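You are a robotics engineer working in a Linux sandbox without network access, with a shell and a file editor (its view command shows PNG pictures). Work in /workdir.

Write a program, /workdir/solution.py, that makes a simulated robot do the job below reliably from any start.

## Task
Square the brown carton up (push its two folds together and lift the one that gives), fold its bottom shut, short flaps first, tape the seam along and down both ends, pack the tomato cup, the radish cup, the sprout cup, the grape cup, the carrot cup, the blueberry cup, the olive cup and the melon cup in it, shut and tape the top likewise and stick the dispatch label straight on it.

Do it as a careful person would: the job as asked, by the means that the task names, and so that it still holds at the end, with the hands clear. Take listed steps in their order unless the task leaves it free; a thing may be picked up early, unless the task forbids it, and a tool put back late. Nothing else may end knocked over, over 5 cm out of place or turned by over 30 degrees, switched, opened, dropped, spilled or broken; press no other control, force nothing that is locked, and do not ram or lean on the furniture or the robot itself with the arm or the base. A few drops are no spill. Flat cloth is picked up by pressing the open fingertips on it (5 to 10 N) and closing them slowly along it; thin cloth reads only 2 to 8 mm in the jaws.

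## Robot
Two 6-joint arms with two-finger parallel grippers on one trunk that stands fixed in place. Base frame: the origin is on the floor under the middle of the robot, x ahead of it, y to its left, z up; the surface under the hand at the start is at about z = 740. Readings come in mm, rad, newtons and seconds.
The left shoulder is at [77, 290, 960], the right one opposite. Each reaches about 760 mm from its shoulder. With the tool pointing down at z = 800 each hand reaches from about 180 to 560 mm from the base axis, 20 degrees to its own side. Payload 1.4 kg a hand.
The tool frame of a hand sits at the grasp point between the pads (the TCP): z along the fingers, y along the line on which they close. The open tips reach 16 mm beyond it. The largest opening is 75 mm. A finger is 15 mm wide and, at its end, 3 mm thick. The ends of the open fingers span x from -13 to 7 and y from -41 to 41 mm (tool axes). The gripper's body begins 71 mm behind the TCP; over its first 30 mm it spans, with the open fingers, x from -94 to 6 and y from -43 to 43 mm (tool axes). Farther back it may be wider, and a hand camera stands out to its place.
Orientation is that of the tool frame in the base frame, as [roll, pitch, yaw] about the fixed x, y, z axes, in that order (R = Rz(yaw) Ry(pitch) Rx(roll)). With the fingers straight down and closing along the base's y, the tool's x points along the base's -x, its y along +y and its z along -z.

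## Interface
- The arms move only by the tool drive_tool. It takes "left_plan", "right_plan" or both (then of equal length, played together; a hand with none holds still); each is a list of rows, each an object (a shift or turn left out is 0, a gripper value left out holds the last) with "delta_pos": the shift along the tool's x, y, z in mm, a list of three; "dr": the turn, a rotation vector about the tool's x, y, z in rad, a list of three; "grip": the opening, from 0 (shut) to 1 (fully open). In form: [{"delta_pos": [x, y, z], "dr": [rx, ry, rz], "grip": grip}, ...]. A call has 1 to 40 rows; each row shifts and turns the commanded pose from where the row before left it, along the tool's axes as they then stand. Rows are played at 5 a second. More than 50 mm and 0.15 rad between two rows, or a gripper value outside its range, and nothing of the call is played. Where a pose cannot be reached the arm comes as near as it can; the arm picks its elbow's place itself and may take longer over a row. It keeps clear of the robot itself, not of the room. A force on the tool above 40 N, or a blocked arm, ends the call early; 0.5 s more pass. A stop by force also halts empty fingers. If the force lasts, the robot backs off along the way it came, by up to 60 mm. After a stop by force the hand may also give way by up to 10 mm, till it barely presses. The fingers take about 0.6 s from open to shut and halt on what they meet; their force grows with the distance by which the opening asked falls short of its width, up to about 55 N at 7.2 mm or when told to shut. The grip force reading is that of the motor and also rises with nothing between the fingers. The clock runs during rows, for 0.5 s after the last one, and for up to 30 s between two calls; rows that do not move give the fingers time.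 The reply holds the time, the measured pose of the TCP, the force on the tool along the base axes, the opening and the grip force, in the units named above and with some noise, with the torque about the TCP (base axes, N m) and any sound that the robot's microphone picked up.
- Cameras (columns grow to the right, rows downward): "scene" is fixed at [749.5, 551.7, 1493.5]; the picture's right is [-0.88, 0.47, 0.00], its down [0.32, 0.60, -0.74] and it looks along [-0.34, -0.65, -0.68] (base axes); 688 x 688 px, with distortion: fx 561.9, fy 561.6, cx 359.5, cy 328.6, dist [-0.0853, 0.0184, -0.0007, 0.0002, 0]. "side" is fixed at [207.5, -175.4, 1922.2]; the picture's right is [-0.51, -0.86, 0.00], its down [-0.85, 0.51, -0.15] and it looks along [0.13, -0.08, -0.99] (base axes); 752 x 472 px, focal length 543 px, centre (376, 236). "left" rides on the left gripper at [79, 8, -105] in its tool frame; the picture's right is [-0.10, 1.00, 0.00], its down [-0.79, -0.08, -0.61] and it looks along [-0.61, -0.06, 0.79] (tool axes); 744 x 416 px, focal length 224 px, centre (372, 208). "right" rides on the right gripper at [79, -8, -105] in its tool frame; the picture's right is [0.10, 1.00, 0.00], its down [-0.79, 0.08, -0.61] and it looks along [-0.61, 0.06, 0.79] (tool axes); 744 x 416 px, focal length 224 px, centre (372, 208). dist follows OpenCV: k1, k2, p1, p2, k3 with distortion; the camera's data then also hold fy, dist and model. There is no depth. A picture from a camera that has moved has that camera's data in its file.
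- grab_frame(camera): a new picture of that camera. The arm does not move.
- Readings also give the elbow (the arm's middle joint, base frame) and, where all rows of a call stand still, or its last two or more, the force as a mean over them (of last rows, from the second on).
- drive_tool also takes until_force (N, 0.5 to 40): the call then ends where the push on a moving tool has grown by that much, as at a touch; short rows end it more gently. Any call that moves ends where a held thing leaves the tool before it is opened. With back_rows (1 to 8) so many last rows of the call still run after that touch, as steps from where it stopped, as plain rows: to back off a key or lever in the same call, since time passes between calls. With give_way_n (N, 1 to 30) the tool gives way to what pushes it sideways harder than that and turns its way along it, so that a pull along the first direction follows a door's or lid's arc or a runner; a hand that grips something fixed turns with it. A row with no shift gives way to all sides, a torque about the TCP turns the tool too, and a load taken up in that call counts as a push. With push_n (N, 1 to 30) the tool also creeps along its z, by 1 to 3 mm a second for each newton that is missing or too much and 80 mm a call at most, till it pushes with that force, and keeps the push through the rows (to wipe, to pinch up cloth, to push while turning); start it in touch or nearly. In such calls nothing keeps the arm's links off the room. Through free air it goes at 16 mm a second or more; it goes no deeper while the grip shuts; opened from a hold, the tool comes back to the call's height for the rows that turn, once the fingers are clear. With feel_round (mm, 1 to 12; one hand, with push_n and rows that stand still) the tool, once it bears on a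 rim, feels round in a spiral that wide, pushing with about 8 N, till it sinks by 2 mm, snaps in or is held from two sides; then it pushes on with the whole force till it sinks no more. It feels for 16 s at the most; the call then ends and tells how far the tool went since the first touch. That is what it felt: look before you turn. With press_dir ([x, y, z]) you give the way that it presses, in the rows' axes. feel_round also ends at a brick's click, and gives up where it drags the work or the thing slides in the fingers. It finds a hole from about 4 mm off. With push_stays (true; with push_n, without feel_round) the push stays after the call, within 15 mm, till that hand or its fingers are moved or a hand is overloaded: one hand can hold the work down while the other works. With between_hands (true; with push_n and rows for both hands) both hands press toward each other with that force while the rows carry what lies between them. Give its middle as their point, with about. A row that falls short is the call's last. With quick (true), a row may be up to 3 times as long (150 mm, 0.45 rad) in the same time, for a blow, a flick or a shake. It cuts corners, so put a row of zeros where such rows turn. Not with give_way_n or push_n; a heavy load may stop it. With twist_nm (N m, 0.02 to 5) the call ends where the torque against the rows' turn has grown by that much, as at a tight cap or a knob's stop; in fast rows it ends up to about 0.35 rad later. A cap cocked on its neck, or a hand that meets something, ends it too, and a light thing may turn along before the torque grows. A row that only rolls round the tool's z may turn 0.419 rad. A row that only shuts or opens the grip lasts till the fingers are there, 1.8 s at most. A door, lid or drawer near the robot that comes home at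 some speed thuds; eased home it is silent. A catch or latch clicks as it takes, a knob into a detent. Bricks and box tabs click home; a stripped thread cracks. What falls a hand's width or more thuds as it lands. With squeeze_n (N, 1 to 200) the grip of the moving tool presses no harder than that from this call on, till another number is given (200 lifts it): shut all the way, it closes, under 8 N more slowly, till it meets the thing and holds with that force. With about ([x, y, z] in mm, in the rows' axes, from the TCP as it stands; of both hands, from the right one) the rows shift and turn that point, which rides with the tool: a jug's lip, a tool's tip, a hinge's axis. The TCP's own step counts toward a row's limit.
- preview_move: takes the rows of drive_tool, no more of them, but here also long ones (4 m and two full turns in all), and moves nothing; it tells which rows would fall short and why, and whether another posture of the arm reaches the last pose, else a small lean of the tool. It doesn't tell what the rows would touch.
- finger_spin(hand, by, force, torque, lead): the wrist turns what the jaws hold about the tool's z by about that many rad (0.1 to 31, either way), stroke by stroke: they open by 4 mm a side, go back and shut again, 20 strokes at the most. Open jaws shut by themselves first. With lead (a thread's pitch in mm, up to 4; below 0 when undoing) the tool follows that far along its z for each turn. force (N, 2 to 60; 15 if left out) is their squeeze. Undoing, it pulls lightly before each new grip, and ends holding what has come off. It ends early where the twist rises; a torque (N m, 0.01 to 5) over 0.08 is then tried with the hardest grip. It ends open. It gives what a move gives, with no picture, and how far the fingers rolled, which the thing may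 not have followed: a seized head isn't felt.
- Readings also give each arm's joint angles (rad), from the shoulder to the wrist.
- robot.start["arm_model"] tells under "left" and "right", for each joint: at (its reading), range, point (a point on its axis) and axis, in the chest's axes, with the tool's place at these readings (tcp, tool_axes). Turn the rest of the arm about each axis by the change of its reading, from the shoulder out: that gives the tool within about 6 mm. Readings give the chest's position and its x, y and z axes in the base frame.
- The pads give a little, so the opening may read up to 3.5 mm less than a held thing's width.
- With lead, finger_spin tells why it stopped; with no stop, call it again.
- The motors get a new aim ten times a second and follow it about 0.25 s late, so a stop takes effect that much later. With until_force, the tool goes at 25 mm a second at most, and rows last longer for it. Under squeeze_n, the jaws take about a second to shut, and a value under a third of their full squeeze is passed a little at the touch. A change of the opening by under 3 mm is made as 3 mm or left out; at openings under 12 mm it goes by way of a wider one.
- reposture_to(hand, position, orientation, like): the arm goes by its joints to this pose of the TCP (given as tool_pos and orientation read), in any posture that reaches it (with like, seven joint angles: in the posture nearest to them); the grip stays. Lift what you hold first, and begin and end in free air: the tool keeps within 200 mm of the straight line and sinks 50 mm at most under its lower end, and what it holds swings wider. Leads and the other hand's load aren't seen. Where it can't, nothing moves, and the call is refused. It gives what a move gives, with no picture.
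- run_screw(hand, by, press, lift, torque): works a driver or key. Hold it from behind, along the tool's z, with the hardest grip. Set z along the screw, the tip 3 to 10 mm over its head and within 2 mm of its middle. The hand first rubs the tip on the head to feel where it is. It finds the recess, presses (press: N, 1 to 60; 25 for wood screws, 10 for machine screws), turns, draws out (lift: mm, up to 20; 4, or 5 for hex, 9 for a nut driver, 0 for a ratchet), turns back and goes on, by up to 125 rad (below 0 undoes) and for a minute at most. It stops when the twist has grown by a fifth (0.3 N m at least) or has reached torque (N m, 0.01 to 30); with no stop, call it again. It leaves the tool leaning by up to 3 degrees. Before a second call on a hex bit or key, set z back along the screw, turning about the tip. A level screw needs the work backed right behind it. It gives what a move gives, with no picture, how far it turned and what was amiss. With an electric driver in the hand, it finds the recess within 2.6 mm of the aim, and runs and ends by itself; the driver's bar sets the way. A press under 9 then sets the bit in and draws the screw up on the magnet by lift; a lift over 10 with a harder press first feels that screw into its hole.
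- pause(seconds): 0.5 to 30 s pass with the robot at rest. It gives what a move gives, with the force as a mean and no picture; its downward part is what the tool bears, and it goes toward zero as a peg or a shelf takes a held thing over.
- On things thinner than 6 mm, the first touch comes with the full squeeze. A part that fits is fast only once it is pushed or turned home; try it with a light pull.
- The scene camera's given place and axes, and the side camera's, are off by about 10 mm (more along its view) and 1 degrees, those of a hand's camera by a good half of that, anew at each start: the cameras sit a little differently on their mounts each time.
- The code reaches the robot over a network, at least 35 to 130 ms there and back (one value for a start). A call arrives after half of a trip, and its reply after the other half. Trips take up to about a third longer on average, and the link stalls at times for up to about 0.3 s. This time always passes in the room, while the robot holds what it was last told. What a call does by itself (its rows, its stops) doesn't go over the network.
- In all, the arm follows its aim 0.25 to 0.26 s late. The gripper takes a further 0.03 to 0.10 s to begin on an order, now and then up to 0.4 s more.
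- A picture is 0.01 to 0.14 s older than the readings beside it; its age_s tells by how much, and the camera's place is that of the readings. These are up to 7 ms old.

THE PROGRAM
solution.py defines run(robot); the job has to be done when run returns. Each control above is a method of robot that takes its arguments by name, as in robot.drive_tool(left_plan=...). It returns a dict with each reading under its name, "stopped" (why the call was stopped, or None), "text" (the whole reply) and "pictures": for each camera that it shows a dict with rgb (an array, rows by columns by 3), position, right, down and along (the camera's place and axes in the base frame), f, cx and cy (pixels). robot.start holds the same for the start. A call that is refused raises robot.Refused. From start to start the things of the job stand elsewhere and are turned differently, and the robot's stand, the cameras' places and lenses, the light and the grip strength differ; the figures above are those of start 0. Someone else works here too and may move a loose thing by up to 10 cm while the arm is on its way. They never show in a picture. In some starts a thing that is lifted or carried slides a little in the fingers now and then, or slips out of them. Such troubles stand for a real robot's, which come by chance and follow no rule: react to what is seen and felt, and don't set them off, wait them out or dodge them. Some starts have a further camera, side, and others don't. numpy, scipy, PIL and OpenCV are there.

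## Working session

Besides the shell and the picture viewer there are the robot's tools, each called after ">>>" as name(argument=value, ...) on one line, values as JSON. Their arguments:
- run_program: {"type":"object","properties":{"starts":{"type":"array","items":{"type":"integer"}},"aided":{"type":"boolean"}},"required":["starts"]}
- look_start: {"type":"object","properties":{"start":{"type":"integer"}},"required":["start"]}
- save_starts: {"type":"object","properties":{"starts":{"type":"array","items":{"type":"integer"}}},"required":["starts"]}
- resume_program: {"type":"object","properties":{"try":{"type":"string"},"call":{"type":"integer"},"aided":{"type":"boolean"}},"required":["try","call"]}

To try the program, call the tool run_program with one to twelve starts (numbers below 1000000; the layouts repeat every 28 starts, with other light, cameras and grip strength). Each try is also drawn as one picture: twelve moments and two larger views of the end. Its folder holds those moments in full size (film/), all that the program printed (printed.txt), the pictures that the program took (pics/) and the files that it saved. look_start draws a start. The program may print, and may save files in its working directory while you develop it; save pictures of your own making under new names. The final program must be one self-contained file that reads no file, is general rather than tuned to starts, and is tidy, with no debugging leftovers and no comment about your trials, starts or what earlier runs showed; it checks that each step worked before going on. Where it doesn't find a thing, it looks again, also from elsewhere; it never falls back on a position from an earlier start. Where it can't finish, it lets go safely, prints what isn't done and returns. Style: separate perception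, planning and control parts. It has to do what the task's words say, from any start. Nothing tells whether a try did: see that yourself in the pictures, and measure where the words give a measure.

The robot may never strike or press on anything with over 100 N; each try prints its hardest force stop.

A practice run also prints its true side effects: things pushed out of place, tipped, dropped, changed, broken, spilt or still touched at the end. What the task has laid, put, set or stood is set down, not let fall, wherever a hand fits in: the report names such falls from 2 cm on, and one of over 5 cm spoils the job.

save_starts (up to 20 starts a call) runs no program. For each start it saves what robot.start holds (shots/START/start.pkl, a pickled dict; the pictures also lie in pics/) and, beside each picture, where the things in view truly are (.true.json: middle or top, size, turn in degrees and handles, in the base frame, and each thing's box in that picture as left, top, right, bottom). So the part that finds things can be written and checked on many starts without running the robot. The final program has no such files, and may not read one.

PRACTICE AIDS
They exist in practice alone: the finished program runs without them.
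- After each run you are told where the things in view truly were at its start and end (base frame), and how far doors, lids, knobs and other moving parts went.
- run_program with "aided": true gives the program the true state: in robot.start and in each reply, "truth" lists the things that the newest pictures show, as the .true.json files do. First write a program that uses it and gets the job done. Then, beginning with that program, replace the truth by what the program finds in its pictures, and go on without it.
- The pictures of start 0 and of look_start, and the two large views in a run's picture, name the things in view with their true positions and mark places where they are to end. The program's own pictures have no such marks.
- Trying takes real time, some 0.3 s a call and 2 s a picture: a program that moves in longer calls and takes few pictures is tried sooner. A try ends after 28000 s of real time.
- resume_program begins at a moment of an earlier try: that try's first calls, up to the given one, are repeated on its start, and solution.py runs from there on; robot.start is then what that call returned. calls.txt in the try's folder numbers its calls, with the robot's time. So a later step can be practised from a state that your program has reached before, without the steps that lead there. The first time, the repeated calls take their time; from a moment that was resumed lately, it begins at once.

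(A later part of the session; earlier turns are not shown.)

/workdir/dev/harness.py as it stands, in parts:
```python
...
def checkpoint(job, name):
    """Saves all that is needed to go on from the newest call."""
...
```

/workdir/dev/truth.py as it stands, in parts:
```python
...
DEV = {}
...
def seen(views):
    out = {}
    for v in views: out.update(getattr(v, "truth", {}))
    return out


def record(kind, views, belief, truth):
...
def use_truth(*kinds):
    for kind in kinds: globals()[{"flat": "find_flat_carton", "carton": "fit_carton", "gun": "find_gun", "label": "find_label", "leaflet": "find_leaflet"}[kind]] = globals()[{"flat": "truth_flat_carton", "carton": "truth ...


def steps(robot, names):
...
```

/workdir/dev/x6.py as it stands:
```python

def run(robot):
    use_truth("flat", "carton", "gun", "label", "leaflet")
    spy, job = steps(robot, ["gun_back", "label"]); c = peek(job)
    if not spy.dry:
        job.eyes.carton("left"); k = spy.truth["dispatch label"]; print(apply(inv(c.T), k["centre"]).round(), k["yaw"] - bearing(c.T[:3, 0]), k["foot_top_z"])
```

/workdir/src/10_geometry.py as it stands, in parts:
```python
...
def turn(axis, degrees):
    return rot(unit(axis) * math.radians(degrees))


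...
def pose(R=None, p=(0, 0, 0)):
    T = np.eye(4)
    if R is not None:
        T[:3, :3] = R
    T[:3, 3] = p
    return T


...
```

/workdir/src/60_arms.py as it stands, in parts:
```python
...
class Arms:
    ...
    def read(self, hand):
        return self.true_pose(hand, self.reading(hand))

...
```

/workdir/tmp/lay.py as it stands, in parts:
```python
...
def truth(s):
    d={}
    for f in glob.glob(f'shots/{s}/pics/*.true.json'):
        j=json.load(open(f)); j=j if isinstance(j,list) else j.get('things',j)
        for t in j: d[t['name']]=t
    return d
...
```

```bash
cd /workdir && cat src/35_things.py src/40_views.py src/42_calibration.py src/70_eyes.py
```

```text
# ====================================================== models: the things

CUP_RADIUS, CUP_HEIGHT = 27.0, 60.0
HALF_LENGTH, HALF_WIDTH, HALF_HEIGHT, BOARD, FLAP = 125.0, 85.0, 48.0, 4.0, 86.0
SIDES = ("left", "right", "near", "far")
LABEL_HALF, FEEDER_HEIGHT = vec(38, 57), 75.0
ROLLER, ROLLER_RADIUS = vec(231, -32, 0), 14.5
GUN_HEIGHT, GUN_WEIGHT, GUN_CENTRE = 29.0, 4.0, vec(95, 15, 0)
GUN_BALLS = np.array([[-45, 0, 0, 22], [-15, 0, 0, 22], [118, 26, 0, 52], [90, 50, 0, 30], [146, 50, 0, 30],
                      [118, 55, 0, 30], [146, 2, 0, 30], [90, 2, 0, 30], [185, -10, 0, 28], [212, -18, 14, 16],
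                      [212, -18, -14, 16], [231, -32, 14, 14], [231, -32, -14, 14]], float)


class Load:
    """What a hand holds, in the tool's frame: balls that cover it, its weight and where that acts."""

    def __init__(self, balls, weight=0.0, centre=(0, 0, 0)):
        self.balls, self.weight, self.centre = balls, weight, np.asarray(centre, float)


NO_LOAD = Load(np.zeros((0, 4)))


def gun_load(grip):
    return Load(placed(inv(grip), GUN_BALLS), GUN_WEIGHT, apply(inv(grip), GUN_CENTRE))


class Carton:
    """The carton as a ring of four walls. Its frame has x along the length, toward the robot's right, and z
    through the opening that is being worked on. Flap angles run from 0 (straight on) to 90 (shut)."""

    def __init__(self, T, skew=90.0, upper=None, lower=None):
        self.T, self.skew = T, skew
        self.upper = dict(upper or dict.fromkeys(SIDES, 0.0))
        self.lower = dict(lower or dict.fromkeys(SIDES, 0.0))

    def but(self, T=None, skew=None, **upper):
        return Carton(self.T if T is None else T, self.skew if skew is None else skew, {**self.upper, **upper},
                      self.lower)

    def wall(self, side):
        """A wall's frame (x along it, y outward, z as the carton's) at its middle, and its half length."""
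        slant = vec(cosd(self.skew), sind(self.skew), 0)
        across = vec(slant[1], -slant[0], 0)
        out, middle, half = {"left": (-across, -X * HALF_LENGTH, HALF_WIDTH), "right": (across, X * HALF_LENGTH, HALF_WIDTH),
                             "near": (-Y, -slant * HALF_WIDTH, HALF_LENGTH), "far": (Y, slant * HALF_WIDTH, HALF_LENGTH)}[side]
        return self.T @ pose(axes_zy(Z, out), middle + out * BOARD / 2), half

    def flap(self, side, angle=None, upper=True):
        """A flap's frame on the middle of its crease: x along the crease, y out of its face, z toward its edge."""
        W, half = self.wall(side)
        if angle is None:
            angle = (self.upper if upper else self.lower)[side]
        height = HALF_HEIGHT - (BOARD if half == HALF_WIDTH else 0)
        return W @ pose(None if upper else turn(Y, 180)) @ pose(turn(X, angle), Z * height)

    def flap_shape(self, side, angle=None, upper=True):
        return box(self.flap(side, angle, upper) @ pose(None, Z * FLAP / 2), [self.wall(side)[1] - 2, BOARD / 2, FLAP / 2])

    def groups(self):
        walls = [box(W, [half + 2, BOARD / 2, HALF_HEIGHT]) for W, half in map(self.wall, SIDES)]
        out = {"carton": walls + [self.flap_shape(side, upper=False) for side in SIDES]}
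        return {**out, **{side + " flap": [self.flap_shape(side)] for side in SIDES}}

    def shapes(self):
        return [shape for group in self.groups().values() for shape in group]

    def set_down(self):
        lowest = min(T[2, 3] - np.abs(T[2, :3]) @ half for T, half, _ in self.shapes())
        return self.but(shifted(self.T, Z * (TABLE - lowest)))

    def turned_over(self):
        """The same carton in a frame whose z goes through the other opening."""
        swap = {"left": "left", "right": "right", "near": "far", "far": "near"}
        return Carton(self.T @ pose(turn(X, 180)), 180 - self.skew, {s: self.lower[swap[s]] for s in SIDES},
                      {s: self.upper[swap[s]] for s in SIDES})


def lying_carton(corner, along, skew):
    """The carton on its long wall, given the left end of that wall on the table and the way along it."""
    middle = corner + along * (HALF_LENGTH + HALF_WIDTH * cosd(skew)) + Z * (BOARD + HALF_WIDTH * sind(skew))
    return Carton(pose(axes_zx(cross(along, Z), along), middle), skew)


def corners(shapes):
    return np.vstack([apply(T, half * np.array(list(itertools.product((-1, 1), repeat=3)))) for T, half, _ in shapes])


def cup_shape(foot):
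    return drum(pose(None, foot + Z * CUP_HEIGHT / 2), CUP_RADIUS + 1, CUP_HEIGHT / 2)


def cup_balls(foot):
    return np.array([[*(foot + Z * height), CUP_RADIUS + 1] for height in (26, 38)])


def gun_shapes(G):
    return [box(G, [60, 12, 20]), drum(G @ pose(None, [118, 26, 2]), 55, 30), drum(G @ pose(None, ROLLER), 15, 28),
            box(G @ pose(turn(Z, -55), [197, 0, 0]), [55, 16, 28]), box(G @ pose(None, [150, -10, -27]), [85, 35, 2])]


def feeder_shapes(L):
    """L is the label's frame: y along its length, away from the end that stands out."""
    return [box(L @ pose(None, [0, 26, -FEEDER_HEIGHT / 2]), [60, 59, FEEDER_HEIGHT / 2]), box(L, [*LABEL_HALF, 1])]


class World:
    def __init__(self):
        self.cups, self.carton, self.gun, self.label, self.leaflet = {}, None, None, None, []
        self.table, self.packed = None, []

    def outline_table(self):
        """The table is known to be where the things stand."""
        points = [corners(self.carton.shapes()), apply(self.gun, GUN_BALLS[:, :3]), corners(feeder_shapes(self.label))]
        points += [p + heading(way) * CUP_RADIUS for p in self.cups.values() for way in range(0, 360, 45)]
        self.table = cv2.convexHull(np.vstack(points)[:, :2].astype(np.float32))

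    def overhang(self, points):
        """How far the points stand out beyond the known table; below 0 if they are all on it."""
        return -min(cv2.pointPolygonTest(self.table, (float(p[0]), float(p[1])), True) for p in points)

    def groups(self):
        out = dict(FIXED_SHAPES)
        out.update({name: [cup_shape(foot)] for name, foot in self.cups.items()})
        if self.carton is not None:
            out.update(self.carton.groups())
        if self.gun is not None:
            out["gun"] = gun_shapes(self.gun)
        if self.label is not None:
            out["feeder"] = feeder_shapes(self.label)
        if self.leaflet:
            out["leaflet"] = self.leaflet
        return out


def filling(shapes):
    """Points, as balls of no size, that fill the parts of the shapes that are as low as a cup."""
    grid = plane_grid((100, -800), (900, 700), 14.0, 0).reshape(-1, 3)
    balls = np.vstack([np.column_stack([grid + Z * (TABLE + height), np.zeros(len(grid))]) for height in (5, 30, 55)])
    return balls[Room({"shapes": shapes}).gaps(balls).min(0) < 8]


# ===================================================== perception: pictures

class View:
    """A picture, with the lens and the pose of the camera that took it."""

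    def __init__(self, camera, picture):
        self.camera = camera
        self.rgb = np.asarray(picture["rgb"], np.float32)
        self.rgb *= 200 / max(float(np.percentile(self.rgb[::4, ::4], 98)), 5.0)
        self.focal = vec(picture["f"], picture.get("fy", picture["f"]))
        self.centre = vec(picture["cx"], picture["cy"])
        self.dist = np.array(picture.get("dist", np.zeros(5)), float)
        self.T = self.given = pose(axes_zx(picture["along"], picture["right"]), picture["position"])
        self.joints = self.torques = self.mount = None
        self.robot = np.zeros((0, 4))

    @property
    def eye(self):
        return self.T[:3, 3]

    def project(self, points, T=None):
        """The pixels of points; those behind the camera or far off its axis land outside the picture."""
        T = self.T if T is None else T
        local = (np.asarray(points, float) - T[:3, 3]) @ T[:3, :3]
        depth = np.maximum(local[..., 2], 1e-3)
        x, y = np.clip(local[..., 0] / depth, -3, 3), np.clip(local[..., 1] / depth, -3, 3)
        if self.dist.any():
            k1, k2, p1, p2, k3 = self.dist
            r = x * x + y * y
            s = 1 + r * (k1 + r * (k2 + r * k3))
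            x, y = x * s + 2 * p1 * x * y + p2 * (r + 2 * x * x), y * s + p1 * (r + 2 * y * y) + 2 * p2 * x * y
        return np.stack([x, y], -1) * self.focal + self.centre

    def on_plane(self, pixel, height):
        """Where the ray through a pixel meets a level plane."""
        K = np.array([[self.focal[0], 0, self.centre[0]], [0, self.focal[1], self.centre[1]], [0, 0, 1]])
        xy = cv2.undistortPoints(np.array(pixel, float).reshape(1, 1, 2), K, self.dist).ravel()
        ray = self.T[:3, :3] @ np.append(xy, 1)
        return self.eye + ray * (height - self.eye[2]) / ray[2]

    def inside(self, pixels, margin=2.0):
        size = vec(*self.rgb.shape[1::-1])
        return ((pixels > margin) & (pixels < size - margin)).all(-1)

    def at(self, pixels, image=None):
        """The picture's values at pixels, an array of any shape."""
        image = self.rgb if image is None else image
        rows = pixels.reshape(-1, pixels.shape[-2] if pixels.ndim > 2 else 1, 2).astype(np.float32) - 0.5
        values = cv2.remap(image, rows, None, cv2.INTER_LINEAR, borderMode=cv2.BORDER_REPLICATE)
        return values.reshape(pixels.shape[:-1] + image.shape[2:])

    def grain(self, points):
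        """The mm that a pixel covers at points of a level plane, in its coarser direction."""
        ray = np.asarray(points, float) - self.eye
        return np.abs(ray @ self.T[:3, 2]) / self.focal[0] * np.linalg.norm(ray, axis=-1) / np.maximum(-ray[..., 2], 1)


def plane_grid(low, high, step, height):
    x, y = np.meshgrid(np.arange(low[0], high[0], step), np.arange(low[1], high[1], step), indexing="ij")
    return np.stack([x, y, np.full_like(x, height)], -1).astype(float)


def disc(radius):
    return cv2.getStructuringElement(cv2.MORPH_ELLIPSE, (2 * radius + 1, 2 * radius + 1))


def peaks(score, least, radius, count):
    """The places of the highest local maxima of a map."""
    found = np.argwhere((score >= cv2.dilate(score, disc(radius))) & (score > least))
    return sorted(map(tuple, found), key=lambda at: -score[at])[:count]


# ------------------------------------------------------------------ the lids

STICKER_RADIUS = 19.4
LID_COLOURS = {"tomato": (0.66, 0.22, 0.18), "radish": (0.84, 0.44, 0.58), "sprout": (0.27, 0.51, 0.25),
               "grape": (0.36, 0.23, 0.43), "carrot": (0.84, 0.49, 0.22), "blueberry": (0.23, 0.34, 0.59),
               "olive": (0.19, 0.18, 0.17), "melon": (0.87, 0.73, 0.27)}


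def sticker_outline(view, white, centre):
    """Fits the rim of a lid's white sticker near a guess: its middle, and the ring's colours against the white."""
    angles = np.linspace(0, 2 * math.pi, 36, endpoint=False)
    rays, radii = np.column_stack([np.cos(angles), np.sin(angles), 0 * angles]), np.arange(0, 31, 0.5)
    waves = np.column_stack([np.ones(36), rays[:, :2], np.cos(2 * angles), np.sin(2 * angles)])
    rim, weights = np.full(36, STICKER_RADIUS), np.ones(36)
    for _ in range(3):
        pixels = view.project(centre + rays[:, None] * (radii[None, :, None] * rim[:, None, None] / STICKER_RADIUS))
        if not view.inside(pixels[:, :52], 0.5).all():
            return None
        profile = view.at(pixels, white)
        paper = np.percentile(profile[:, 10:36], 80)
        dark = 42 + profile[:, 42:54].argmin(1)
        level = (paper + np.median(profile[np.arange(36), dark])) / 2
        bright = (profile > level) & (np.arange(len(radii)) < dark[:, None])
        last = np.where(bright, np.arange(len(radii)), 0).max(1)
        a, b = profile[np.arange(36), last], profile[np.arange(36), last + 1]
        found = (last + np.clip((a - level) / np.maximum(a - b, 1e-3), 0, 1)) * 0.5 * rim / STICKER_RADIUS
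        for _ in range(5):
            shape = np.linalg.lstsq(waves * weights[:, None], found * weights, rcond=None)[0]
            misses = found - waves @ shape
            weights = 1 / np.sqrt(1 + (misses / 0.5) ** 2)
        centre, rim = centre + vec(shape[1], shape[2], 0), shape[0] + waves[:, 3:] @ shape[3:]
        if not 15 < shape[0] < 26 or norm(shape[3:]) > 2.6:
            return None
    if np.percentile(np.abs(misses), 85) > 0.35 + 0.22 * view.grain(centre):
        return None
    colours = view.at(view.project(centre + rays[:, None] * (rim[:, None] * vec(0.3, 0.5, 0.65, 0.8, 1.2))[..., None]))
    paper = colours[:, :4].reshape(-1, 3)
    paper = paper[paper.min(1) >= np.percentile(paper.min(1), 60)].mean(0)
    if paper.min() < 0.7 * paper.max():
        return None
    return centre, colours[:, 4] / paper, shape[0]


def lid_name(ring):
    """The cup whose lid has this ring of colours, or None. Blur and gloss mix some white into them."""
    colour = np.median(ring, axis=0)
    shade = np.clip(ring @ colour / (colour @ colour), 0.65, 1.45)
    if np.percentile(np.linalg.norm(ring - np.outer(shade, colour), axis=1), 80) > 0.15:
        return None
    misses = {name: min(norm(colour - (np.array(c) * (1 - haze) + haze)) + 0.1 * haze for haze in (-0.1, 0, 0.1, 0.2, 0.3))
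              for name, c in LID_COLOURS.items()}
    name = min(misses, key=misses.get)
    return name if misses[name] < 0.17 else None


def find_lids(view, height=TABLE + CUP_HEIGHT, low=(-50, -900), high=(950, 750)):
    """The middles of the upright cups' lids that a picture shows at a height, by name."""
    grid, white = plane_grid(low, high, 2.0, height), view.rgb.min(2)
    pixels = view.project(grid)
    plain = view.at(pixels, white)
    unlettered = cv2.morphologyEx(plain, cv2.MORPH_CLOSE, disc(3))
    steps = []
    for way in map(heading, range(0, 360, 30)):
        inner, outer = (np.roll(image, np.round(-way[:2] * cells).astype(int), (0, 1))
                        for image, cells in ((unlettered, 6.5), (plain, 12)))
        steps.append((np.minimum(inner, unlettered) - outer) / (unlettered + 15))
    score = np.min(steps, axis=0) * (view.inside(pixels) & (view.grain(grid) < 5.0))
    lids = {}
    for at in peaks(cv2.blur(score.astype(np.float32), (3, 3)), 0.1, 10, 24):
        outline = sticker_outline(view, white, grid[at])
        name = outline and lid_name(outline[1])
        if name and name not in lids:
            lids[name] = outline[0]
    return lids


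def locate_lid(view, name, guess, reach=20.0):
    """The middle of a known lid near a guess, or None. This also works in shade and from far aside."""
    rays = np.array([heading(way) for way in range(0, 360, 18)])
    places = plane_grid(guess[:2] - reach, guess[:2] + reach, 1.25, guess[2]).reshape(-1, 1, 3)
    pixels = [view.project(places + rays * radius) for radius in (8, 16.5, 22.7)]
    middle, inner, ring = map(view.at, pixels)
    paper = np.percentile(np.concatenate([middle, inner], axis=1), 75, axis=1, keepdims=True) + 1
    ring, misses = ring / paper, []
    for haze in (-0.1, 0.05, 0.2):
        colour = np.array(LID_COLOURS[name]) * (1 - haze) + haze
        shade = np.clip(ring @ colour / (colour @ colour), 0.6, 1.35)
        misses.append(np.minimum(np.linalg.norm(ring - shade[..., None] * colour, axis=2), 0.4).mean(1))
    misfit = np.min(misses, axis=0) + np.minimum(np.linalg.norm(inner / paper - 1, axis=2), 0.5).mean(1) * 0.5 \
        + np.maximum(0, 0.72 - paper.min(2) / paper.max(2))[:, 0] + ~view.inside(pixels[2]).all(1)
    if misfit.min() > 0.34:
        return None
    return np.average(places[:, 0], axis=0, weights=np.maximum(0, misfit.min() + 0.04 - misfit))


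# -------------------------------------------------- the arms' and cameras' errors

class Calibration:
    """Finds the errors of both arms and of all cameras from the same lids, seen in many postures."""

    ARM_USUAL = vec(0, 0.2, 0, 0, 0, 0, 0, -0.8, 0, 0, 0, 0, 0, 0, 0, 0, 0, 0, 0)
    ARM_SPREAD = vec(1.3, 0.5, 0.4, 3.5, 3.5, 3.5, 0.25, 0.5, 1.0, 1.0, 1.0, 0.1, 0.3, 0.45, 0.45, 0.45, 3, 3, 6)
    CAMERA_SPREAD = vec(0.9, 0.9, 0.9, 8, 8, 14)

    def __init__(self, nominal):
        self.nominal, self.kin = nominal, dict(nominal)
        self.errors = {hand: self.ARM_USUAL.copy() for hand in HANDS}
        self.views, self.sightings, self.lids = [], [], {}

    def camera_pose(self, view, errors=None, kin=None):
        errors = (errors or self.errors).get(view.camera, np.zeros(6))
        fault = pose(rot(np.radians(errors[-6:-3])), errors[-3:])
        if view.camera not in HANDS:
            return view.given @ fault
        arm = (kin or self.kin)[view.camera]
        return arm.forward(view.joints + arm.flex * view.torques) @ view.mount @ fault

    def add(self, view):
        self.errors.setdefault(view.camera, np.zeros(6))
        self.views.append(view)
        self.sightings.append(self.sight(view))

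    def sight(self, view):
        lids = find_lids(view)
        for name, place in lids.items():
            self.lids.setdefault(name, place)
        return {name: view.project(place) for name, place in lids.items()}

    def misses(self, errors, lids, only=None):
        """The pixels by which the sightings (of one camera, or of all) miss the lids."""
        kin = {hand: self.nominal[hand].corrected(errors[hand]) for hand in HANDS if only in (None, hand)}
        return [view.project([lids[name] for name in seen], self.camera_pose(view, errors, kin)) - list(seen.values())
                if seen and only in (None, view.camera) else np.zeros((len(seen), 2))
                for view, seen in zip(self.views, self.sightings)]

    def solve(self):
        """Gauss-Newton steps, ever less tolerant of sightings that do not fit. Gives the usual miss in pixels."""
        cameras, names = list(self.errors), list(self.lids)
        spread = np.concatenate([self.ARM_SPREAD if c in HANDS else self.CAMERA_SPREAD for c in cameras]
                                + [np.full(2 * len(names), 300.0)])
        usual = np.concatenate([self.ARM_USUAL if c in HANDS else np.zeros(6) for c in cameras]
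                               + [self.lids[name][:2] for name in names])
        x = np.concatenate([self.errors[c] for c in cameras] + [self.lids[name][:2] for name in names])
        owners = [c for c in cameras for _ in self.errors[c]] + [None] * (2 * len(names))

        def unpack(x):
            *parts, rest = np.split(x, np.cumsum([len(self.errors[c]) for c in cameras]))
            return dict(zip(cameras, parts)), {n: np.append(p, TABLE + CUP_HEIGHT) for n, p in zip(names, rest.reshape(-1, 2))}

        def residuals(x, only=None):
            return np.vstack(self.misses(*unpack(x), only)).ravel()

        for tolerance in (40, 15, 6, 2.5, 1.2, 1.0, 1.0):
            plain = {only: residuals(x, only) for only in set(owners)}
            J = np.column_stack([(residuals(x + 0.01 * e, only) - plain[only]) / 0.01
                                 for e, only in zip(np.eye(len(x)), owners)])
            sizes = np.linalg.norm(plain[None].reshape(-1, 2), axis=1)
            weights = np.repeat(1 / (1 + (sizes / tolerance) ** 2), 2) / max(0.35, tolerance / 4) ** 2
            x = x - np.linalg.solve(J.T * weights @ J + np.diag(spread ** -2),
                                    J.T @ (weights * plain[None]) + (x - usual) / spread ** 2)
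        self.errors, self.lids = unpack(x)
        self.kin = {hand: self.nominal[hand].corrected(self.errors[hand]) for hand in HANDS}
        for view in self.views:
            view.T = self.camera_pose(view)
        return float(np.median(np.linalg.norm(residuals(x).reshape(-1, 2), axis=1)))

    def refine(self):
        """Finds the lids anew with the cameras' better poses, and solves again."""
        self.solve()
        self.sightings = [self.sight(view) for view in self.views]
        return self.solve()

    def support(self, hand):
        """How many sightings of this hand's camera fit the solution."""
        return sum(int((np.linalg.norm(miss, axis=1) < 1.5).sum())
                   for view, miss in zip(self.views, self.misses(self.errors, self.lids)) if view.camera == hand)


# ======================================================== control: looking

class Eyes:
    """Takes the cameras to where they see a thing, and keeps the world up to date."""

    def __init__(self, arms):
        self.arms, self.world = arms, arms.world

    def fixed_views(self):
        return [view for view in map(self.arms.look, ("scene", "side")) if view]

    def hand_view(self, hand, points, eye):
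        arms = self.arms
        for seed in (1, 2):
            try:
                arms.travel(hand, plan_view(arms.kin[hand], hand, arms.room(hand), arms.tool_balls(hand), points, eye,
                                            arms.joints(hand), seed))
                break
            except Trouble:
                continue
        return arms.look(hand)

    def view_from_side(self, hand, points, distance):
        middle = np.mean(points, axis=0)
        return self.hand_view(hand, points, middle + unit([-0.3, 0.55 * SIDE[hand], 0.78]) * distance)

    def calibrate(self):
        arms, calibration = self.arms, self.arms.calibration
        self.world.leaflet = [box(pose(None, [880, 0, 860]), [260, 900, 150])]
        for hand in HANDS:
            arms.park(hand)
        for view in self.fixed_views():
            calibration.add(view)
        for hand in HANDS:
            done = []
            for side, count in ((1, 3), (1, 6), (-1, 3)):
                self.world.cups = {name: p - Z * CUP_HEIGHT for name, p in calibration.lids.items()}
                lids = np.array([p for p in calibration.lids.values() if (p[1] > -130) == (side > 0)])
                if len(lids) == 0 or (hand, side) == ("left", -1):
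                    continue
                stops = plan_survey(arms.kin[hand], hand, arms.room(hand), arms.tool_balls(hand), lids, count, done, len(done))
                while stops:
                    q = stops.pop(int(np.argmin(np.linalg.norm(np.array(stops) - arms.joints(hand), axis=1))))
                    arms.travel(hand, arms.kin[hand].forward(q))
                    calibration.add(arms.look(hand))
                    done.append(q)
                calibration.solve()
                arms.recalibrated()
            arms.park(hand)
        calibration.refine()
        arms.recalibrated()
        self.world.cups = {name: p - Z * CUP_HEIGHT for name, p in calibration.lids.items()}

    def survey(self):
        self.calibrate()
        world, views = self.world, self.arms.calibration.views
        world.carton, world.gun, world.label = find_flat_carton(views), find_gun(views), find_label(views)
        world.leaflet = find_leaflet(views, world)
        world.outline_table()

    def carton(self, *hands):
        points = corners(self.world.carton.shapes())
        views = [self.view_from_side(hand, points[::5], 400) for hand in hands]
        self.world.carton = fit_carton(views + self.fixed_views(), self.world.carton)
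        return self.world.carton

    def gun(self):
        view = self.view_from_side("right", apply(self.world.gun, GUN_BALLS[:, :3]), 330)
        self.world.gun = find_gun([view], self.world.gun)
        return self.world.gun

    def label(self):
        L = self.world.label
        view = self.hand_view("right", corners(feeder_shapes(L)), L[:3, 3] - L[:3, 1] * 90 + Z * 190)
        self.world.label = find_label([view], L)
        return self.world.label

    def note_cups(self, view, *names):
        """Takes from a picture the places of the named cups on the table, and of others that have been moved."""
        cups, found = self.world.cups, find_lids(view)
        for name, lid in found.items():
            if name in cups and name not in self.world.packed and (name in names or norm(flat(lid - cups[name])) > 5):
                cups[name] = lid - Z * CUP_HEIGHT
        return found

    def cup(self, hand, name):
        lid = self.world.cups[name] + Z * CUP_HEIGHT
        eye = lid + unit(flat(self.arms.kin[hand].base - lid)) * 130 + Z * 250
        self.note_cups(self.hand_view(hand, lid, eye), name)
        return self.world.cups[name]

    def contents(self, hand):
        """Looks into the carton from above. Gives the names of the cups that stand in it."""
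        world, floor = self.world, apply(self.world.carton.T, Z * FLOOR)
        view = self.hand_view(hand, apply(world.carton.T, [[x, y, 60] for x in (-110, 110) for y in (-70, 70)]), floor + Z * 400)
        world.carton = fit_carton([view] + self.fixed_views(), world.carton)
        lids = {name: locate_lid(view, name, world.cups[name] + Z * CUP_HEIGHT, 30) for name in world.packed}
        world.cups.update({name: lid - Z * CUP_HEIGHT for name, lid in lids.items() if lid is not None})
        return [name for name, lid in lids.items() if lid is not None]
```

```bash
cd /workdir && cat dev/truth.py dev/harness.py tmp/recs.py tmp/off.py; ls shots/0 shots/0/pics; df -h /workdir | tail -1
```

```text
# ------------------------------------------------------------- dev: perception by truth
DEV = {}
_look = Arms.look
def look_with_truth(self, camera):
    v = _look(self, camera)
    if v: v.truth = dict(self.robot.fresh)
    return v
Arms.look = look_with_truth


def seen(views):
    out = {}
    for v in views: out.update(getattr(v, "truth", {}))
    return out


def record(kind, views, belief, truth):
    spy = DEV["spy"]
    if spy.dry: return
    keep = []
    for v in views:
        w = copy.copy(v); w.rgb = np.clip(v.rgb, 0, 255).round().astype(np.uint8); keep.append(w)
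    pickle.dump(pickle_free(dict(views=keep, belief=belief, truth=truth)), open("rec_%s_%03d.pkl" % (kind, spy.calls), "wb"))


def true_carton(t, belief):
    """The carton that fits the truth best; `belief` tells which way up it is."""
    best = None
    for over in (0, 1):
        sides = dict(left="left", right="right", near="back" if over else "front", far="front" if over else "back")
        ends = ("top", "bottom") if over else ("bottom", "top")
        c0 = belief.but()
        for s, n in sides.items():
            for d, e in zip((c0.upper, c0.lower), ends):
                k = t.get("brown carton %s %s flap" % (n, e))
                if k: d[s] = k["now"]
        def model(x): return c0.but(pose(rot(np.radians(x[3:6])) @ c0.T[:3, :3], c0.T[:3, 3] + x[:3]), c0.skew + x[6])
        def res(x):
            c = model(x); out = [x * 0.02]
            for s, n in sides.items():
                k = t.get("brown carton" if n == "front" else "brown carton %s wall" % n)
                if k:
                    out.append(c.wall(s)[0][:3, 3] - k["centre"])
                    if n == "front": out.append([wrap(bearing(c.T[:3, 0]) - k["yaw"]) * 2])
                    else:
                        a = 180 - k["now"] if n == "back" else k["now"]; out.append([((180 - a if over else a) - c.skew) * 2])
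                for up, e in zip((True, False), ends):
                    k = t.get("brown carton %s %s flap" % (n, e))
                    if k: out.append(apply(c.flap(s, upper=up), Z * FLAP / 2) - k["centre"])
            return np.concatenate(out)
        r = least_squares(res, np.zeros(7), loss="soft_l1", f_scale=3)
        value = r.cost + norm(r.x[3:6]) / 2
        if best is None or value < best[0]: best = value, model(r.x)
    return best[1]


def show(c):
    R = c.T[:3, :3]
    return "at %s yaw %.0f pitch %.0f roll %.0f skew %.0f up %s low %s" % (c.T[:3, 3].round(), bearing(R[:, 0]), math.degrees(math.atan2(R[2, 1], R[2, 2])), math.degrees(math.asin(R[2, 0])), c.skew, [round(c.upper[s]) for s in SIDES], [round(c.lower[s]) for s in SIDES])


def peek(job, tag="", cams=("scene", "side")):
    """Prints the true carton."""
    if DEV["spy"].dry: return job.world.carton
    c = true_carton(seen([v for v in map(job.arms.look, cams) if v]), DEV.get("peeked") or job.world.carton); print("  ", tag, show(c)); DEV["peeked"] = c
    return c


def truth_flat_carton(views):
    t = {**DEV["spy"].truth, **seen(views)}; k = t.get("brown carton")
    if k is None:
        i = t["brown carton inside"]; k = dict(yaw=i["yaw"], centre=vec(*i["top"]) + heading(i["yaw"] + 90) * 42)
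    ex = heading(k["yaw"])
    return lying_carton(vec(*k["centre"][:2], TABLE) - ex * 125, ex, 2)


def truth_fit_carton(views, belief):
    if DEV["spy"].dry: return belief
    c = true_carton(seen(views), belief); record("carton", views, belief, c); DEV.get("quiet") or print("   carton", show(c)); DEV["peeked"] = None
    return c


def truth_gun(views, guess=None):
    if DEV["spy"].dry and guess is not None: return guess
    t = {**DEV["spy"].truth, **seen(views)}
    if "red tape gun" not in t:
        print("   NO GUN IN TRUTH")
        if guess is not None: return guess
        c = truth_flat_carton(views); a = 45 if c.T[1, 3] > 250 else 0
        return pose(turn(Z, 10 + a), flat(c.T[:3, 3]) + turn(Z, a) @ vec(-70, -350, 769))
    k = t["red tape gun"]; G = pose(turn(Z, k["yaw"]), k["handles"][0])
    if guess is not None: record("gun", views, guess, G)
    return G


def truth_label(views, guess=None):
    k = {**DEV["spy"].truth, **seen(views)}["dispatch label"]
    return pose(turn(Z, k["yaw"]), k["centre"])


def truth_leaflet(views, world):
    c = world.carton.T[:3, 3]; way = heading(bearing(world.gun[:3, 0]) - 10)
    return [box(pose(turn(Z, bearing(way)) @ turn(Y, 30), flat(c) + way * 365 + Z * 870), [5, 230, 150])]


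def use_truth(*kinds):
    for kind in kinds: globals()[{"flat": "find_flat_carton", "carton": "fit_carton", "gun": "find_gun", "label": "find_label", "leaflet": "find_leaflet"}[kind]] = globals()[{"flat": "truth_flat_carton", "carton": "truth_fit_carton"}.get(kind, "truth_" + kind)]


def steps(robot, names):
    spy, job, last = begin(robot); DEV["spy"] = spy
    if last in ("pack",) and not spy.dry:
        job.eyes.fixed_views(); job.world.cups = {n: vec(*f[:2], max(f[2], TABLE)) for n, f in true_cups(spy).items()}
    for name in names[names.index(last) + 1 if last in names else 0:]:
        getattr(job, name)(); checkpoint(job, name)
    return spy, job


def why(kin, T, room, tool_balls, skip=None):
    q = kin.inverse(T)
    if q is None: return "unreachable"
    b = arm_balls(kin, q, tool_balls); g = room.gaps(b)
    if skip is not None: g[:, skip] = 999
    s, k = np.unravel_index(g.argmin(), g.shape); m = np.minimum(q - kin.low, kin.high - q)
    other = "" if room.balls is None else " arm %.0f" % ball_gap(b, room.balls)
    return "j%d %.2f %s/b%d %.0f%s" % (m.argmin(), m.min(), room.names[s], k, g.min(), other)


def gun_true(t, guess):
    def G(p): return pose(rot(p[3:]) @ guess[:3, :3], guess[:3, 3] + p[:3])
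    def res(p):
        g = G(p); u = g[:3, 0]
        return np.r_[g[:3, 3] - t['handles'][0], apply(g, [93.2, 17.5, 0]) - t['centre'], wrap(bearing(u) - t['yaw']) * min(1, norm(u[:2]) * 3 + 0.2),
                     math.degrees(math.acos(g[2, 2])) - t['tilt'], p[3:] * 3]
    return G(least_squares(res, np.zeros(6), x_scale=[1, 1, 1, .01, .01, .01]).x)


def watch_tape(cams=("scene",)):
    _roll = Taping.roll
    def roll(self, *st, **k):
        _roll(self, *st, **k); heard = self.arms.heard
        if DEV["spy"].dry: return
        t = seen([v for v in map(self.arms.look, cams) if v]); G0 = self.arms.read("right") @ inv(self.grip); c = self.world.carton
        s = "   %-28s read %s" % (st[-1], apply(inv(c.T), apply(G0, ROLLER)).round())
        if "red tape gun" in t:
            G = gun_true(t["red tape gun"], G0); s += " true %s b%.0f" % (apply(inv(c.T), apply(G, ROLLER)).round(), math.degrees(math.atan2(-G[2, 0], G[2, 1])))
        k = true_carton(t, c); print(s, "c", (inv(c.T) @ k.T)[:2, 3].round(), round(bearing(k.T[:3, 0])), round(k.upper["near"]), round(k.upper["far"]), heard[7:12])
    Taping.roll = roll


def cups_in(job):
    c = job.world.carton
    return " ".join("%s%s%s" % (n[:2], apply(inv(c.T), k["centre"])[:2].round().astype(int), "t%d" % k["tilt"] if k["tilt"] else "") for n, k in DEV["spy"].truth.items() if n.endswith(" cup") and abs(apply(inv(c.T), k["centre"])[0]) < 130)


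# ------------------------------------------------------------- dev harness
import sys, pickle, os, glob, time, traceback
np.set_printoptions(precision=1, suppress=True, linewidth=220)


class Spy:
    """Dev wrapper round the robot: logs calls, keeps the newest truth."""
    def __init__(self, robot):
        self.r = robot; self.Refused = robot.Refused; self.calls = 0; self.start = dict(robot.start); self.t = robot.start["t"]
        self.truth = {}; self.note(robot.start); self.dry = type(robot).__name__ == 'Fake'; self.arms = None; self.log = open("trace.txt", "w")
    def note(self, r):
        self.fresh = {t["name"]: t for t in r.get("truth", []) or []}
        self.truth.update(self.fresh); self.t = r.get("t", self.t)
    def grab_frame(self, camera):
        r = self.r.grab_frame(camera=camera); self.calls += 1; self.note(r)
        c = self.fresh.get("brown carton")
        print("%3d %5.1f look %s" % (self.calls, self.t, camera), " ".join("%s=%d" % ("".join(w[0] for w in n.split()[2:]), t["now"]) for n, t in self.fresh.items() if "now" in t), (c["centre"], c["yaw"], c["tilt"]) if c else "", file=self.log, flush=True)
        return r
    def pause(self, **k):
        self.calls += 1; r = self.r.pause(**k); self.note(r); return r
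    def drive_tool(self, **k):
        r = self.r.drive_tool(**k); self.calls += 1; self.t = r["t"]
        f = sys._getframe(1)
        while f.f_code.co_name in ("play", "move", "both", "grip", "settle", "travel") and f.f_back: f = f.f_back
        s = "%3d %5.1f %-16s" % (self.calls, r["t"], "%s:%d" % (f.f_code.co_name[:14], f.f_lineno))
        keep = self.arms.state; self.arms.state = r
        for h in HANDS:
            if h + "_plan" in k:
                T = self.arms.read(h); A = self.arms.aim[h]
                s += " %s%s e%s a%.0f F%s o%.1f" % (h[0].upper(), np.round(T[:3, 3]).astype(int), np.round(T[:3, 3] - A[:3, 3]).astype(int), math.degrees(gap(T, A)[1]), np.round(r[h + "_ft_force"]).astype(int), r[h + "_opening"])
        self.arms.state = keep
        extra = [l for l in r["text"].split("\n") if l.strip() and not l.startswith(("t:", "left_", "right_", "stops so", "stopped in", "chest", "left joints", "right joints", "truth", "hardest"))]
        s += " " + (r["stopped"] or "")[:80] + " | ".join(extra)[:130]
        print(s, file=self.log, flush=True)
        if r["stopped"] or [l for l in extra if not l.startswith("heard: rip")]: print(s)
        return r


def signature(state):
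    return tuple(np.round(list(state["left_tool_pos"]) + list(state["right_tool_pos"]), 0)), state["t"]


def checkpoint(job, name):
    """Saves all that is needed to go on from the newest call."""
    arms = job.arms; spy = arms.robot; cal = arms.calibration
    keep = cal.views, cal.sightings; cal.views, cal.sightings = [], []
    state = arms.state; arms.robot = None; arms.state = {k: v for k, v in state.items() if k != "pictures"}
    pickle.dump(dict(job=pickle_free({k: v for k, v in job.__dict__.items() if k in ("world", "arms") or type(v).__name__ not in globals() or type(v).__name__ in ("Carton", "Touch")}), calls=spy.calls, t=spy.t, sig=signature(state), name=name, cams=list(spy.start["pictures"]), truth=spy.truth), open("ck_%d_%s.pkl" % (spy.calls, name), "wb"))
    arms.robot, arms.state = spy, state; cal.views, cal.sightings = keep
    print("== %s done: call %d, t %.0f" % (name, spy.calls, spy.t))


def pickle_free(o):
    """Objects of this file's classes as plain data."""
    if type(o).__name__ in globals() and hasattr(o, "__dict__") and not isinstance(o, type):
        return {"__cls": type(o).__name__, "d": pickle_free(o.__dict__)}
    if isinstance(o, dict): return {k: pickle_free(v) for k, v in o.items()}
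    if isinstance(o, (list, tuple)): return type(o)(pickle_free(v) for v in o)
    return o


def thaw(o):
    if isinstance(o, dict) and "__cls" in o:
        x = object.__new__(globals()[o["__cls"]]); x.__dict__.update(thaw(o["d"])); return x
    if isinstance(o, dict): return {k: thaw(v) for k, v in o.items()}
    if isinstance(o, (list, tuple)): return type(o)(thaw(v) for v in o)
    return o


def ck_robot():
    class R: start = pickle.load(open("/workdir/shots/0/start.pkl", "rb"))
    return R


def revive(ck, spy):
    saved = thaw(ck["job"]); job = Job(ck_robot()); arms = job.arms
    job.world.__dict__.update(saved.pop("world").__dict__); arms.__dict__.update({k: v for k, v in saved.pop("arms").__dict__.items() if k != "world"}); job.__dict__.update(saved)
    arms.load = {h: l if isinstance(l, Load) else NO_LOAD for h, l in arms.load.items()}
    arms.nominal = arms.calibration.nominal; arms.robot = spy; spy.calls = ck["calls"]; spy.truth = {**ck["truth"], **spy.truth}
    spy.start["pictures"] = dict.fromkeys(ck["cams"])
    return job


def begin(robot):
    """A new job, or the one saved at the moment that is resumed. Also gives the name of the last step done."""
    spy = Spy(robot); last = None
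    if spy.dry and robot.ck: job, last = revive(robot.ck, spy), robot.ck["name"]
    elif robot.start["t"] < 0.01: job = Job(spy)
    else:
        cks = [pickle.load(open(f, "rb")) for f in sorted(glob.glob("/workdir/runs/*/ck_*.pkl"))[::-1]]
        ck = min(cks, key=lambda c: abs(c["t"] - robot.start["t"]) + norm(np.subtract(c["sig"][0], signature(robot.start)[0])))
        job, last = revive(ck, spy), ck["name"]
    spy.arms = job.arms
    return spy, job, last


def true_cups(spy):
    return {n[:-4]: vec(*t["centre"]) - Z * 30 for n, t in spy.truth.items() if n.endswith(" cup")}
exec(open('/workdir/tmp/off.py').read())
def recs(kind):
    for f in sorted(glob.glob(f'/workdir/runs/*/rec_{kind}_*.pkl')):
        r=thaw(pickle.load(open(f,'rb')))
        for v in r['views']: v.rgb=v.rgb.astype(np.float32)
        yield f.split('runs/')[1].replace('_start','s').replace('/rec_'+kind,'')[:-4],r
def draw(v,shapes,col,im=None):
    im=np.clip(v.rgb,0,255).astype(np.uint8)[:,:,::-1].copy() if im is None else im
    for T,h,d in shapes:
        P=apply(T,h*np.array(list(itertools.product((-1,1),repeat=3))))
        for a in range(8):
            for b in (a^1,a^2,a^4):
                if a<b: cv2.polylines(im,[(v.project(np.linspace(P[a],P[b],6))*16-8).astype(np.int32)],False,col,1,cv2.LINE_AA,4)
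    return im
def sheet(ims,cols,name='/workdir/tmp/m.png',sc=1):
    ims=[cv2.resize(i,None,fx=sc,fy=sc,interpolation=cv2.INTER_AREA if sc<1 else cv2.INTER_CUBIC) for i in ims]
    H=max(i.shape[0] for i in ims);W=max(i.shape[1] for i in ims); out=np.zeros(((len(ims)+cols-1)//cols*H,cols*W,3),np.uint8)
    for k,i in enumerate(ims): out[k//cols*H:k//cols*H+i.shape[0],k%cols*W:k%cols*W+i.shape[1]]=i
    cv2.imwrite(name,out)
def crop(v,im,pts,size=370):
    p=v.project(pts); lo,hi=p.min(0)-25,p.max(0)+25; c=(lo+hi)/2; s=max(hi-lo)
    M=np.array([[size/s,0,size/2-c[0]*size/s],[0,size/s,size/2-c[1]*size/s]])
    return cv2.warpAffine(im,M,(size,size),flags=cv2.INTER_CUBIC)
import sys,pickle,glob,os,numpy as np
sys.path.insert(0,'/workdir/tmp')
src=''.join(open(f).read() for f in sorted(glob.glob('/workdir/src/*.py')))+open('/workdir/dev/harness.py').read()+open('/workdir/dev/truth.py').read()
exec(compile(src,'src','exec'),globals())
from lay import truth
def load_ck(run,call=None):
    fs=sorted(glob.glob(f'/workdir/runs/{str(run).zfill(3)}*/ck_{call or "*"}_*.pkl')); ck=pickle.load(open(fs[0],'rb')); return revive(ck,type('S',(),dict(truth={},start={}))()),ck
def load_views(run,name='views.pkl'):
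    return [thaw(v) for v in pickle.load(open(glob.glob(f'/workdir/runs/{str(run).zfill(3)}*/{name}')[0],'rb'))]
shots/0:
pics
start.pkl

shots/0/pics:
000_left.json
000_left.png
000_left.true.json
000_right.json
000_right.png
000_right.true.json
000_scene.json
000_scene.png
000_scene.true.json
000_side.json
000_side.png
000_side.true.json
/dev/vda        252G  3.1G   79G   4% /
```

```bash
cd /workdir && python3 - <<'E'
s=open('dev/truth.py').read()
s=s.replace('''    k = {**DEV["spy"].truth, **seen(views)}["dispatch label"]
    return pose(turn(Z, k["yaw"]), k["centre"])''','''    k = {**DEV["spy"].truth, **seen(views)}["dispatch label"]; L = pose(turn(Z, k["yaw"]), k["centre"])
    record("label" if guess is not None else "survey", views, guess, L if guess is not None else DEV["spy"].truth)
    return L''')
s=s.replace('''        getattr(job, name)(); checkpoint(job, name)
''','''        try: getattr(job, name)()
        except Exception: print("FAILED in", name, "call", spy.calls, "".join(traceback.format_exc().splitlines(True)[-9:])); break
        checkpoint(job, name)
''')
s+='''

ALL = "survey make_room square_up stand_up fold_bottom tape1 tape2 tape3 lay_down turn_up pack crease_top lock_top far_top fold_top top1 top2 top3 gun_back label".split()
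'''
open('dev/truth.py','w').write(s)
s=open('dev/harness.py').read()
s=s.replace('''print("== %s done: call %d, t %.0f" % (name, spy.calls, spy.t))''','''print("[%s %d]" % (name, spy.calls), end=" ")''')
s=s.replace('''if r["stopped"] or [l for l in extra if not l.startswith("heard: rip")]: print(s)''','''if r["stopped"]: print(s[:27], r["stopped"][:70])''')
open('dev/harness.py','w').write(s)
open('dev/x7.py','w').write('''

def run(robot):
    use_truth("flat", "carton", "gun", "label", "leaflet"); DEV["quiet"] = True
    spy, job = steps(robot, ALL)
''')
E
grep -n "DEV\|print(" src/*.py; cat dry.sh; cat dev/fake.py
```

```text
src/72_handling.py:97:            print("  pack", name, round(value, 2), round(lean), round(grip_options(kin, hand, room, foot, lean)[0], 2), why(kin, way[-1], room, close_hand(hand, RELEASE)))
src/74_carton_work.py:173:            DEV["watch"](self)
src/74_carton_work.py:177:            DEV["watch"](self)
src/80_job.py:83:                print("  ", len(inside), name in inside, apply(inv(world.carton.T), world.cups[name]).round(), cups_in(self).split(name[:2])[-1])
#!/bin/bash
# dry.sh RUN CALL [lines]: dry run, shows warnings and the verdict
cd /workdir; python3 dev/fake.py $1 $2 > tmp/dry.txt 2>&1; rc=$?
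grep -v "^$" tmp/dry.txt | grep "!!" | cut -c1-200 | head -5; tail -n ${3:-0} tmp/dry.txt | cut -c1-220
if [ $rc = 0 ]; then echo DRY OK; else grep -v '^ *[~^]*$' tmp/dry.txt | tail -n 6 | cut -c1-200; echo DRY FAIL; fi
"""python3 dev/fake.py start N | RUN[_start] CALL  - dry run of solution.py on an ideal arm"""
import sys,glob,os,pickle,numpy as np
sys.path.insert(0,'tmp')
G={'__name__':'sol'}; exec(compile(open('solution.py').read(),'solution.py','exec'),G); globals().update({k:v for k,v in G.items() if k not in('__name__','run')})
from lay import truth
import traceback
HELD={'take_cup':51,'take_gun':22,'stand_up':2.7,'slide':2.7,'take_lying_cup':46}
class Fake:
    class Refused(Exception): pass
    def __init__(self,state,tr,pics,ck=None):
        self.start=dict(state,truth=tr,pictures=pics); self.s={k:v for k,v in state.items() if k!='pictures'}; self.tr=tr; self.pics=pics; self.ck=ck
        if ck: a=thaw(ck['job'])['arms']; self.kin=a.nominal; self.T=a.command
        else:
            self.kin={h:Kinematics(state,h) for h in HANDS}
            self.T={h:pose(Rotation.from_euler('xyz',state[h+'_orientation']).as_matrix(),state[h+'_tool_pos']) for h in HANDS}
    def grab_frame(self,camera):
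        p=self.pics[camera]
        if camera not in HANDS and self.s['t']>60: p=dict(p,rgb=p['rgb']*0+90)
        if camera in HANDS:
            T=pose(Rotation.from_euler('xyz',self.s[camera+'_orientation']).as_matrix(),self.s[camera+'_tool_pos'])@camera_mount(camera)
            p=dict(p,position=T[:3,3],right=T[:3,0],down=T[:3,1],along=T[:3,2],rgb=p['rgb']*0+90)
        return dict(self.s,truth=self.tr,pictures={camera:p})
    def pause(self,**k): return dict(self.s)
    def drive_tool(self,**k):
        txt=''
        for h in HANDS:
            m=9
            for r in k.get(h+'_plan',[]):
                assert norm(r['delta_pos'])<=50 and norm(r['dr'])<=0.15,r
                self.T[h]=self.T[h]@pose(rot(r['dr']),r['delta_pos']); q=self.kin[h].inverse(self.T[h])
                if self.kin[h].margin(q)<m: m=self.kin[h].margin(q); w=q
                if 'grip' in r: self.s[h+'_opening']=r['grip']*75 or next((HELD[f.name] for f in traceback.extract_stack()[::-1][:7] if f.name in HELD),0)
                if q is not None: self.s[h+'_joint angles']=np.insert(q,2,0).tolist()
            if m<0.04: txt+=f'!! {h} margin {m:.2f} q={np.round(w,2).tolist() if w is not None else None}\n'
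            if h+'_plan' in k: self.s[h+'_tool_pos']=self.T[h][:3,3].tolist(); self.s[h+'_orientation']=Rotation.from_matrix(self.T[h][:3,:3]).as_euler('xyz').tolist(); self.s[h+'_ft_force']=[0,0,0]
            self.s['t']+=0.25+0.2*len(k.get(h+'_plan',[]))/(1+('left_plan' in k and 'right_plan' in k))
        self.s.update(text=txt,stopped=None); return dict(self.s)
def make(a,b):
    if a=='start':
        st=pickle.load(open(f'/workdir/shots/{b}/start.pkl','rb')); return Fake(st,list(truth(int(b)).values()),st['pictures'])
    f=glob.glob(f'/workdir/runs/{a.zfill(3)}*/ck_{b}_*.pkl')[0]; ck=pickle.load(open(f,'rb'))
    return Fake(thaw(ck['job'])['arms'].state,list(ck['truth'].values()),pickle.load(open('/workdir/shots/0/start.pkl','rb'))['pictures'],ck)
if __name__=='__main__':
    robot=make(*sys.argv[1:3]); os.makedirs('tmp/dry',exist_ok=True); os.chdir('tmp/dry')
    G['run'](robot)
```

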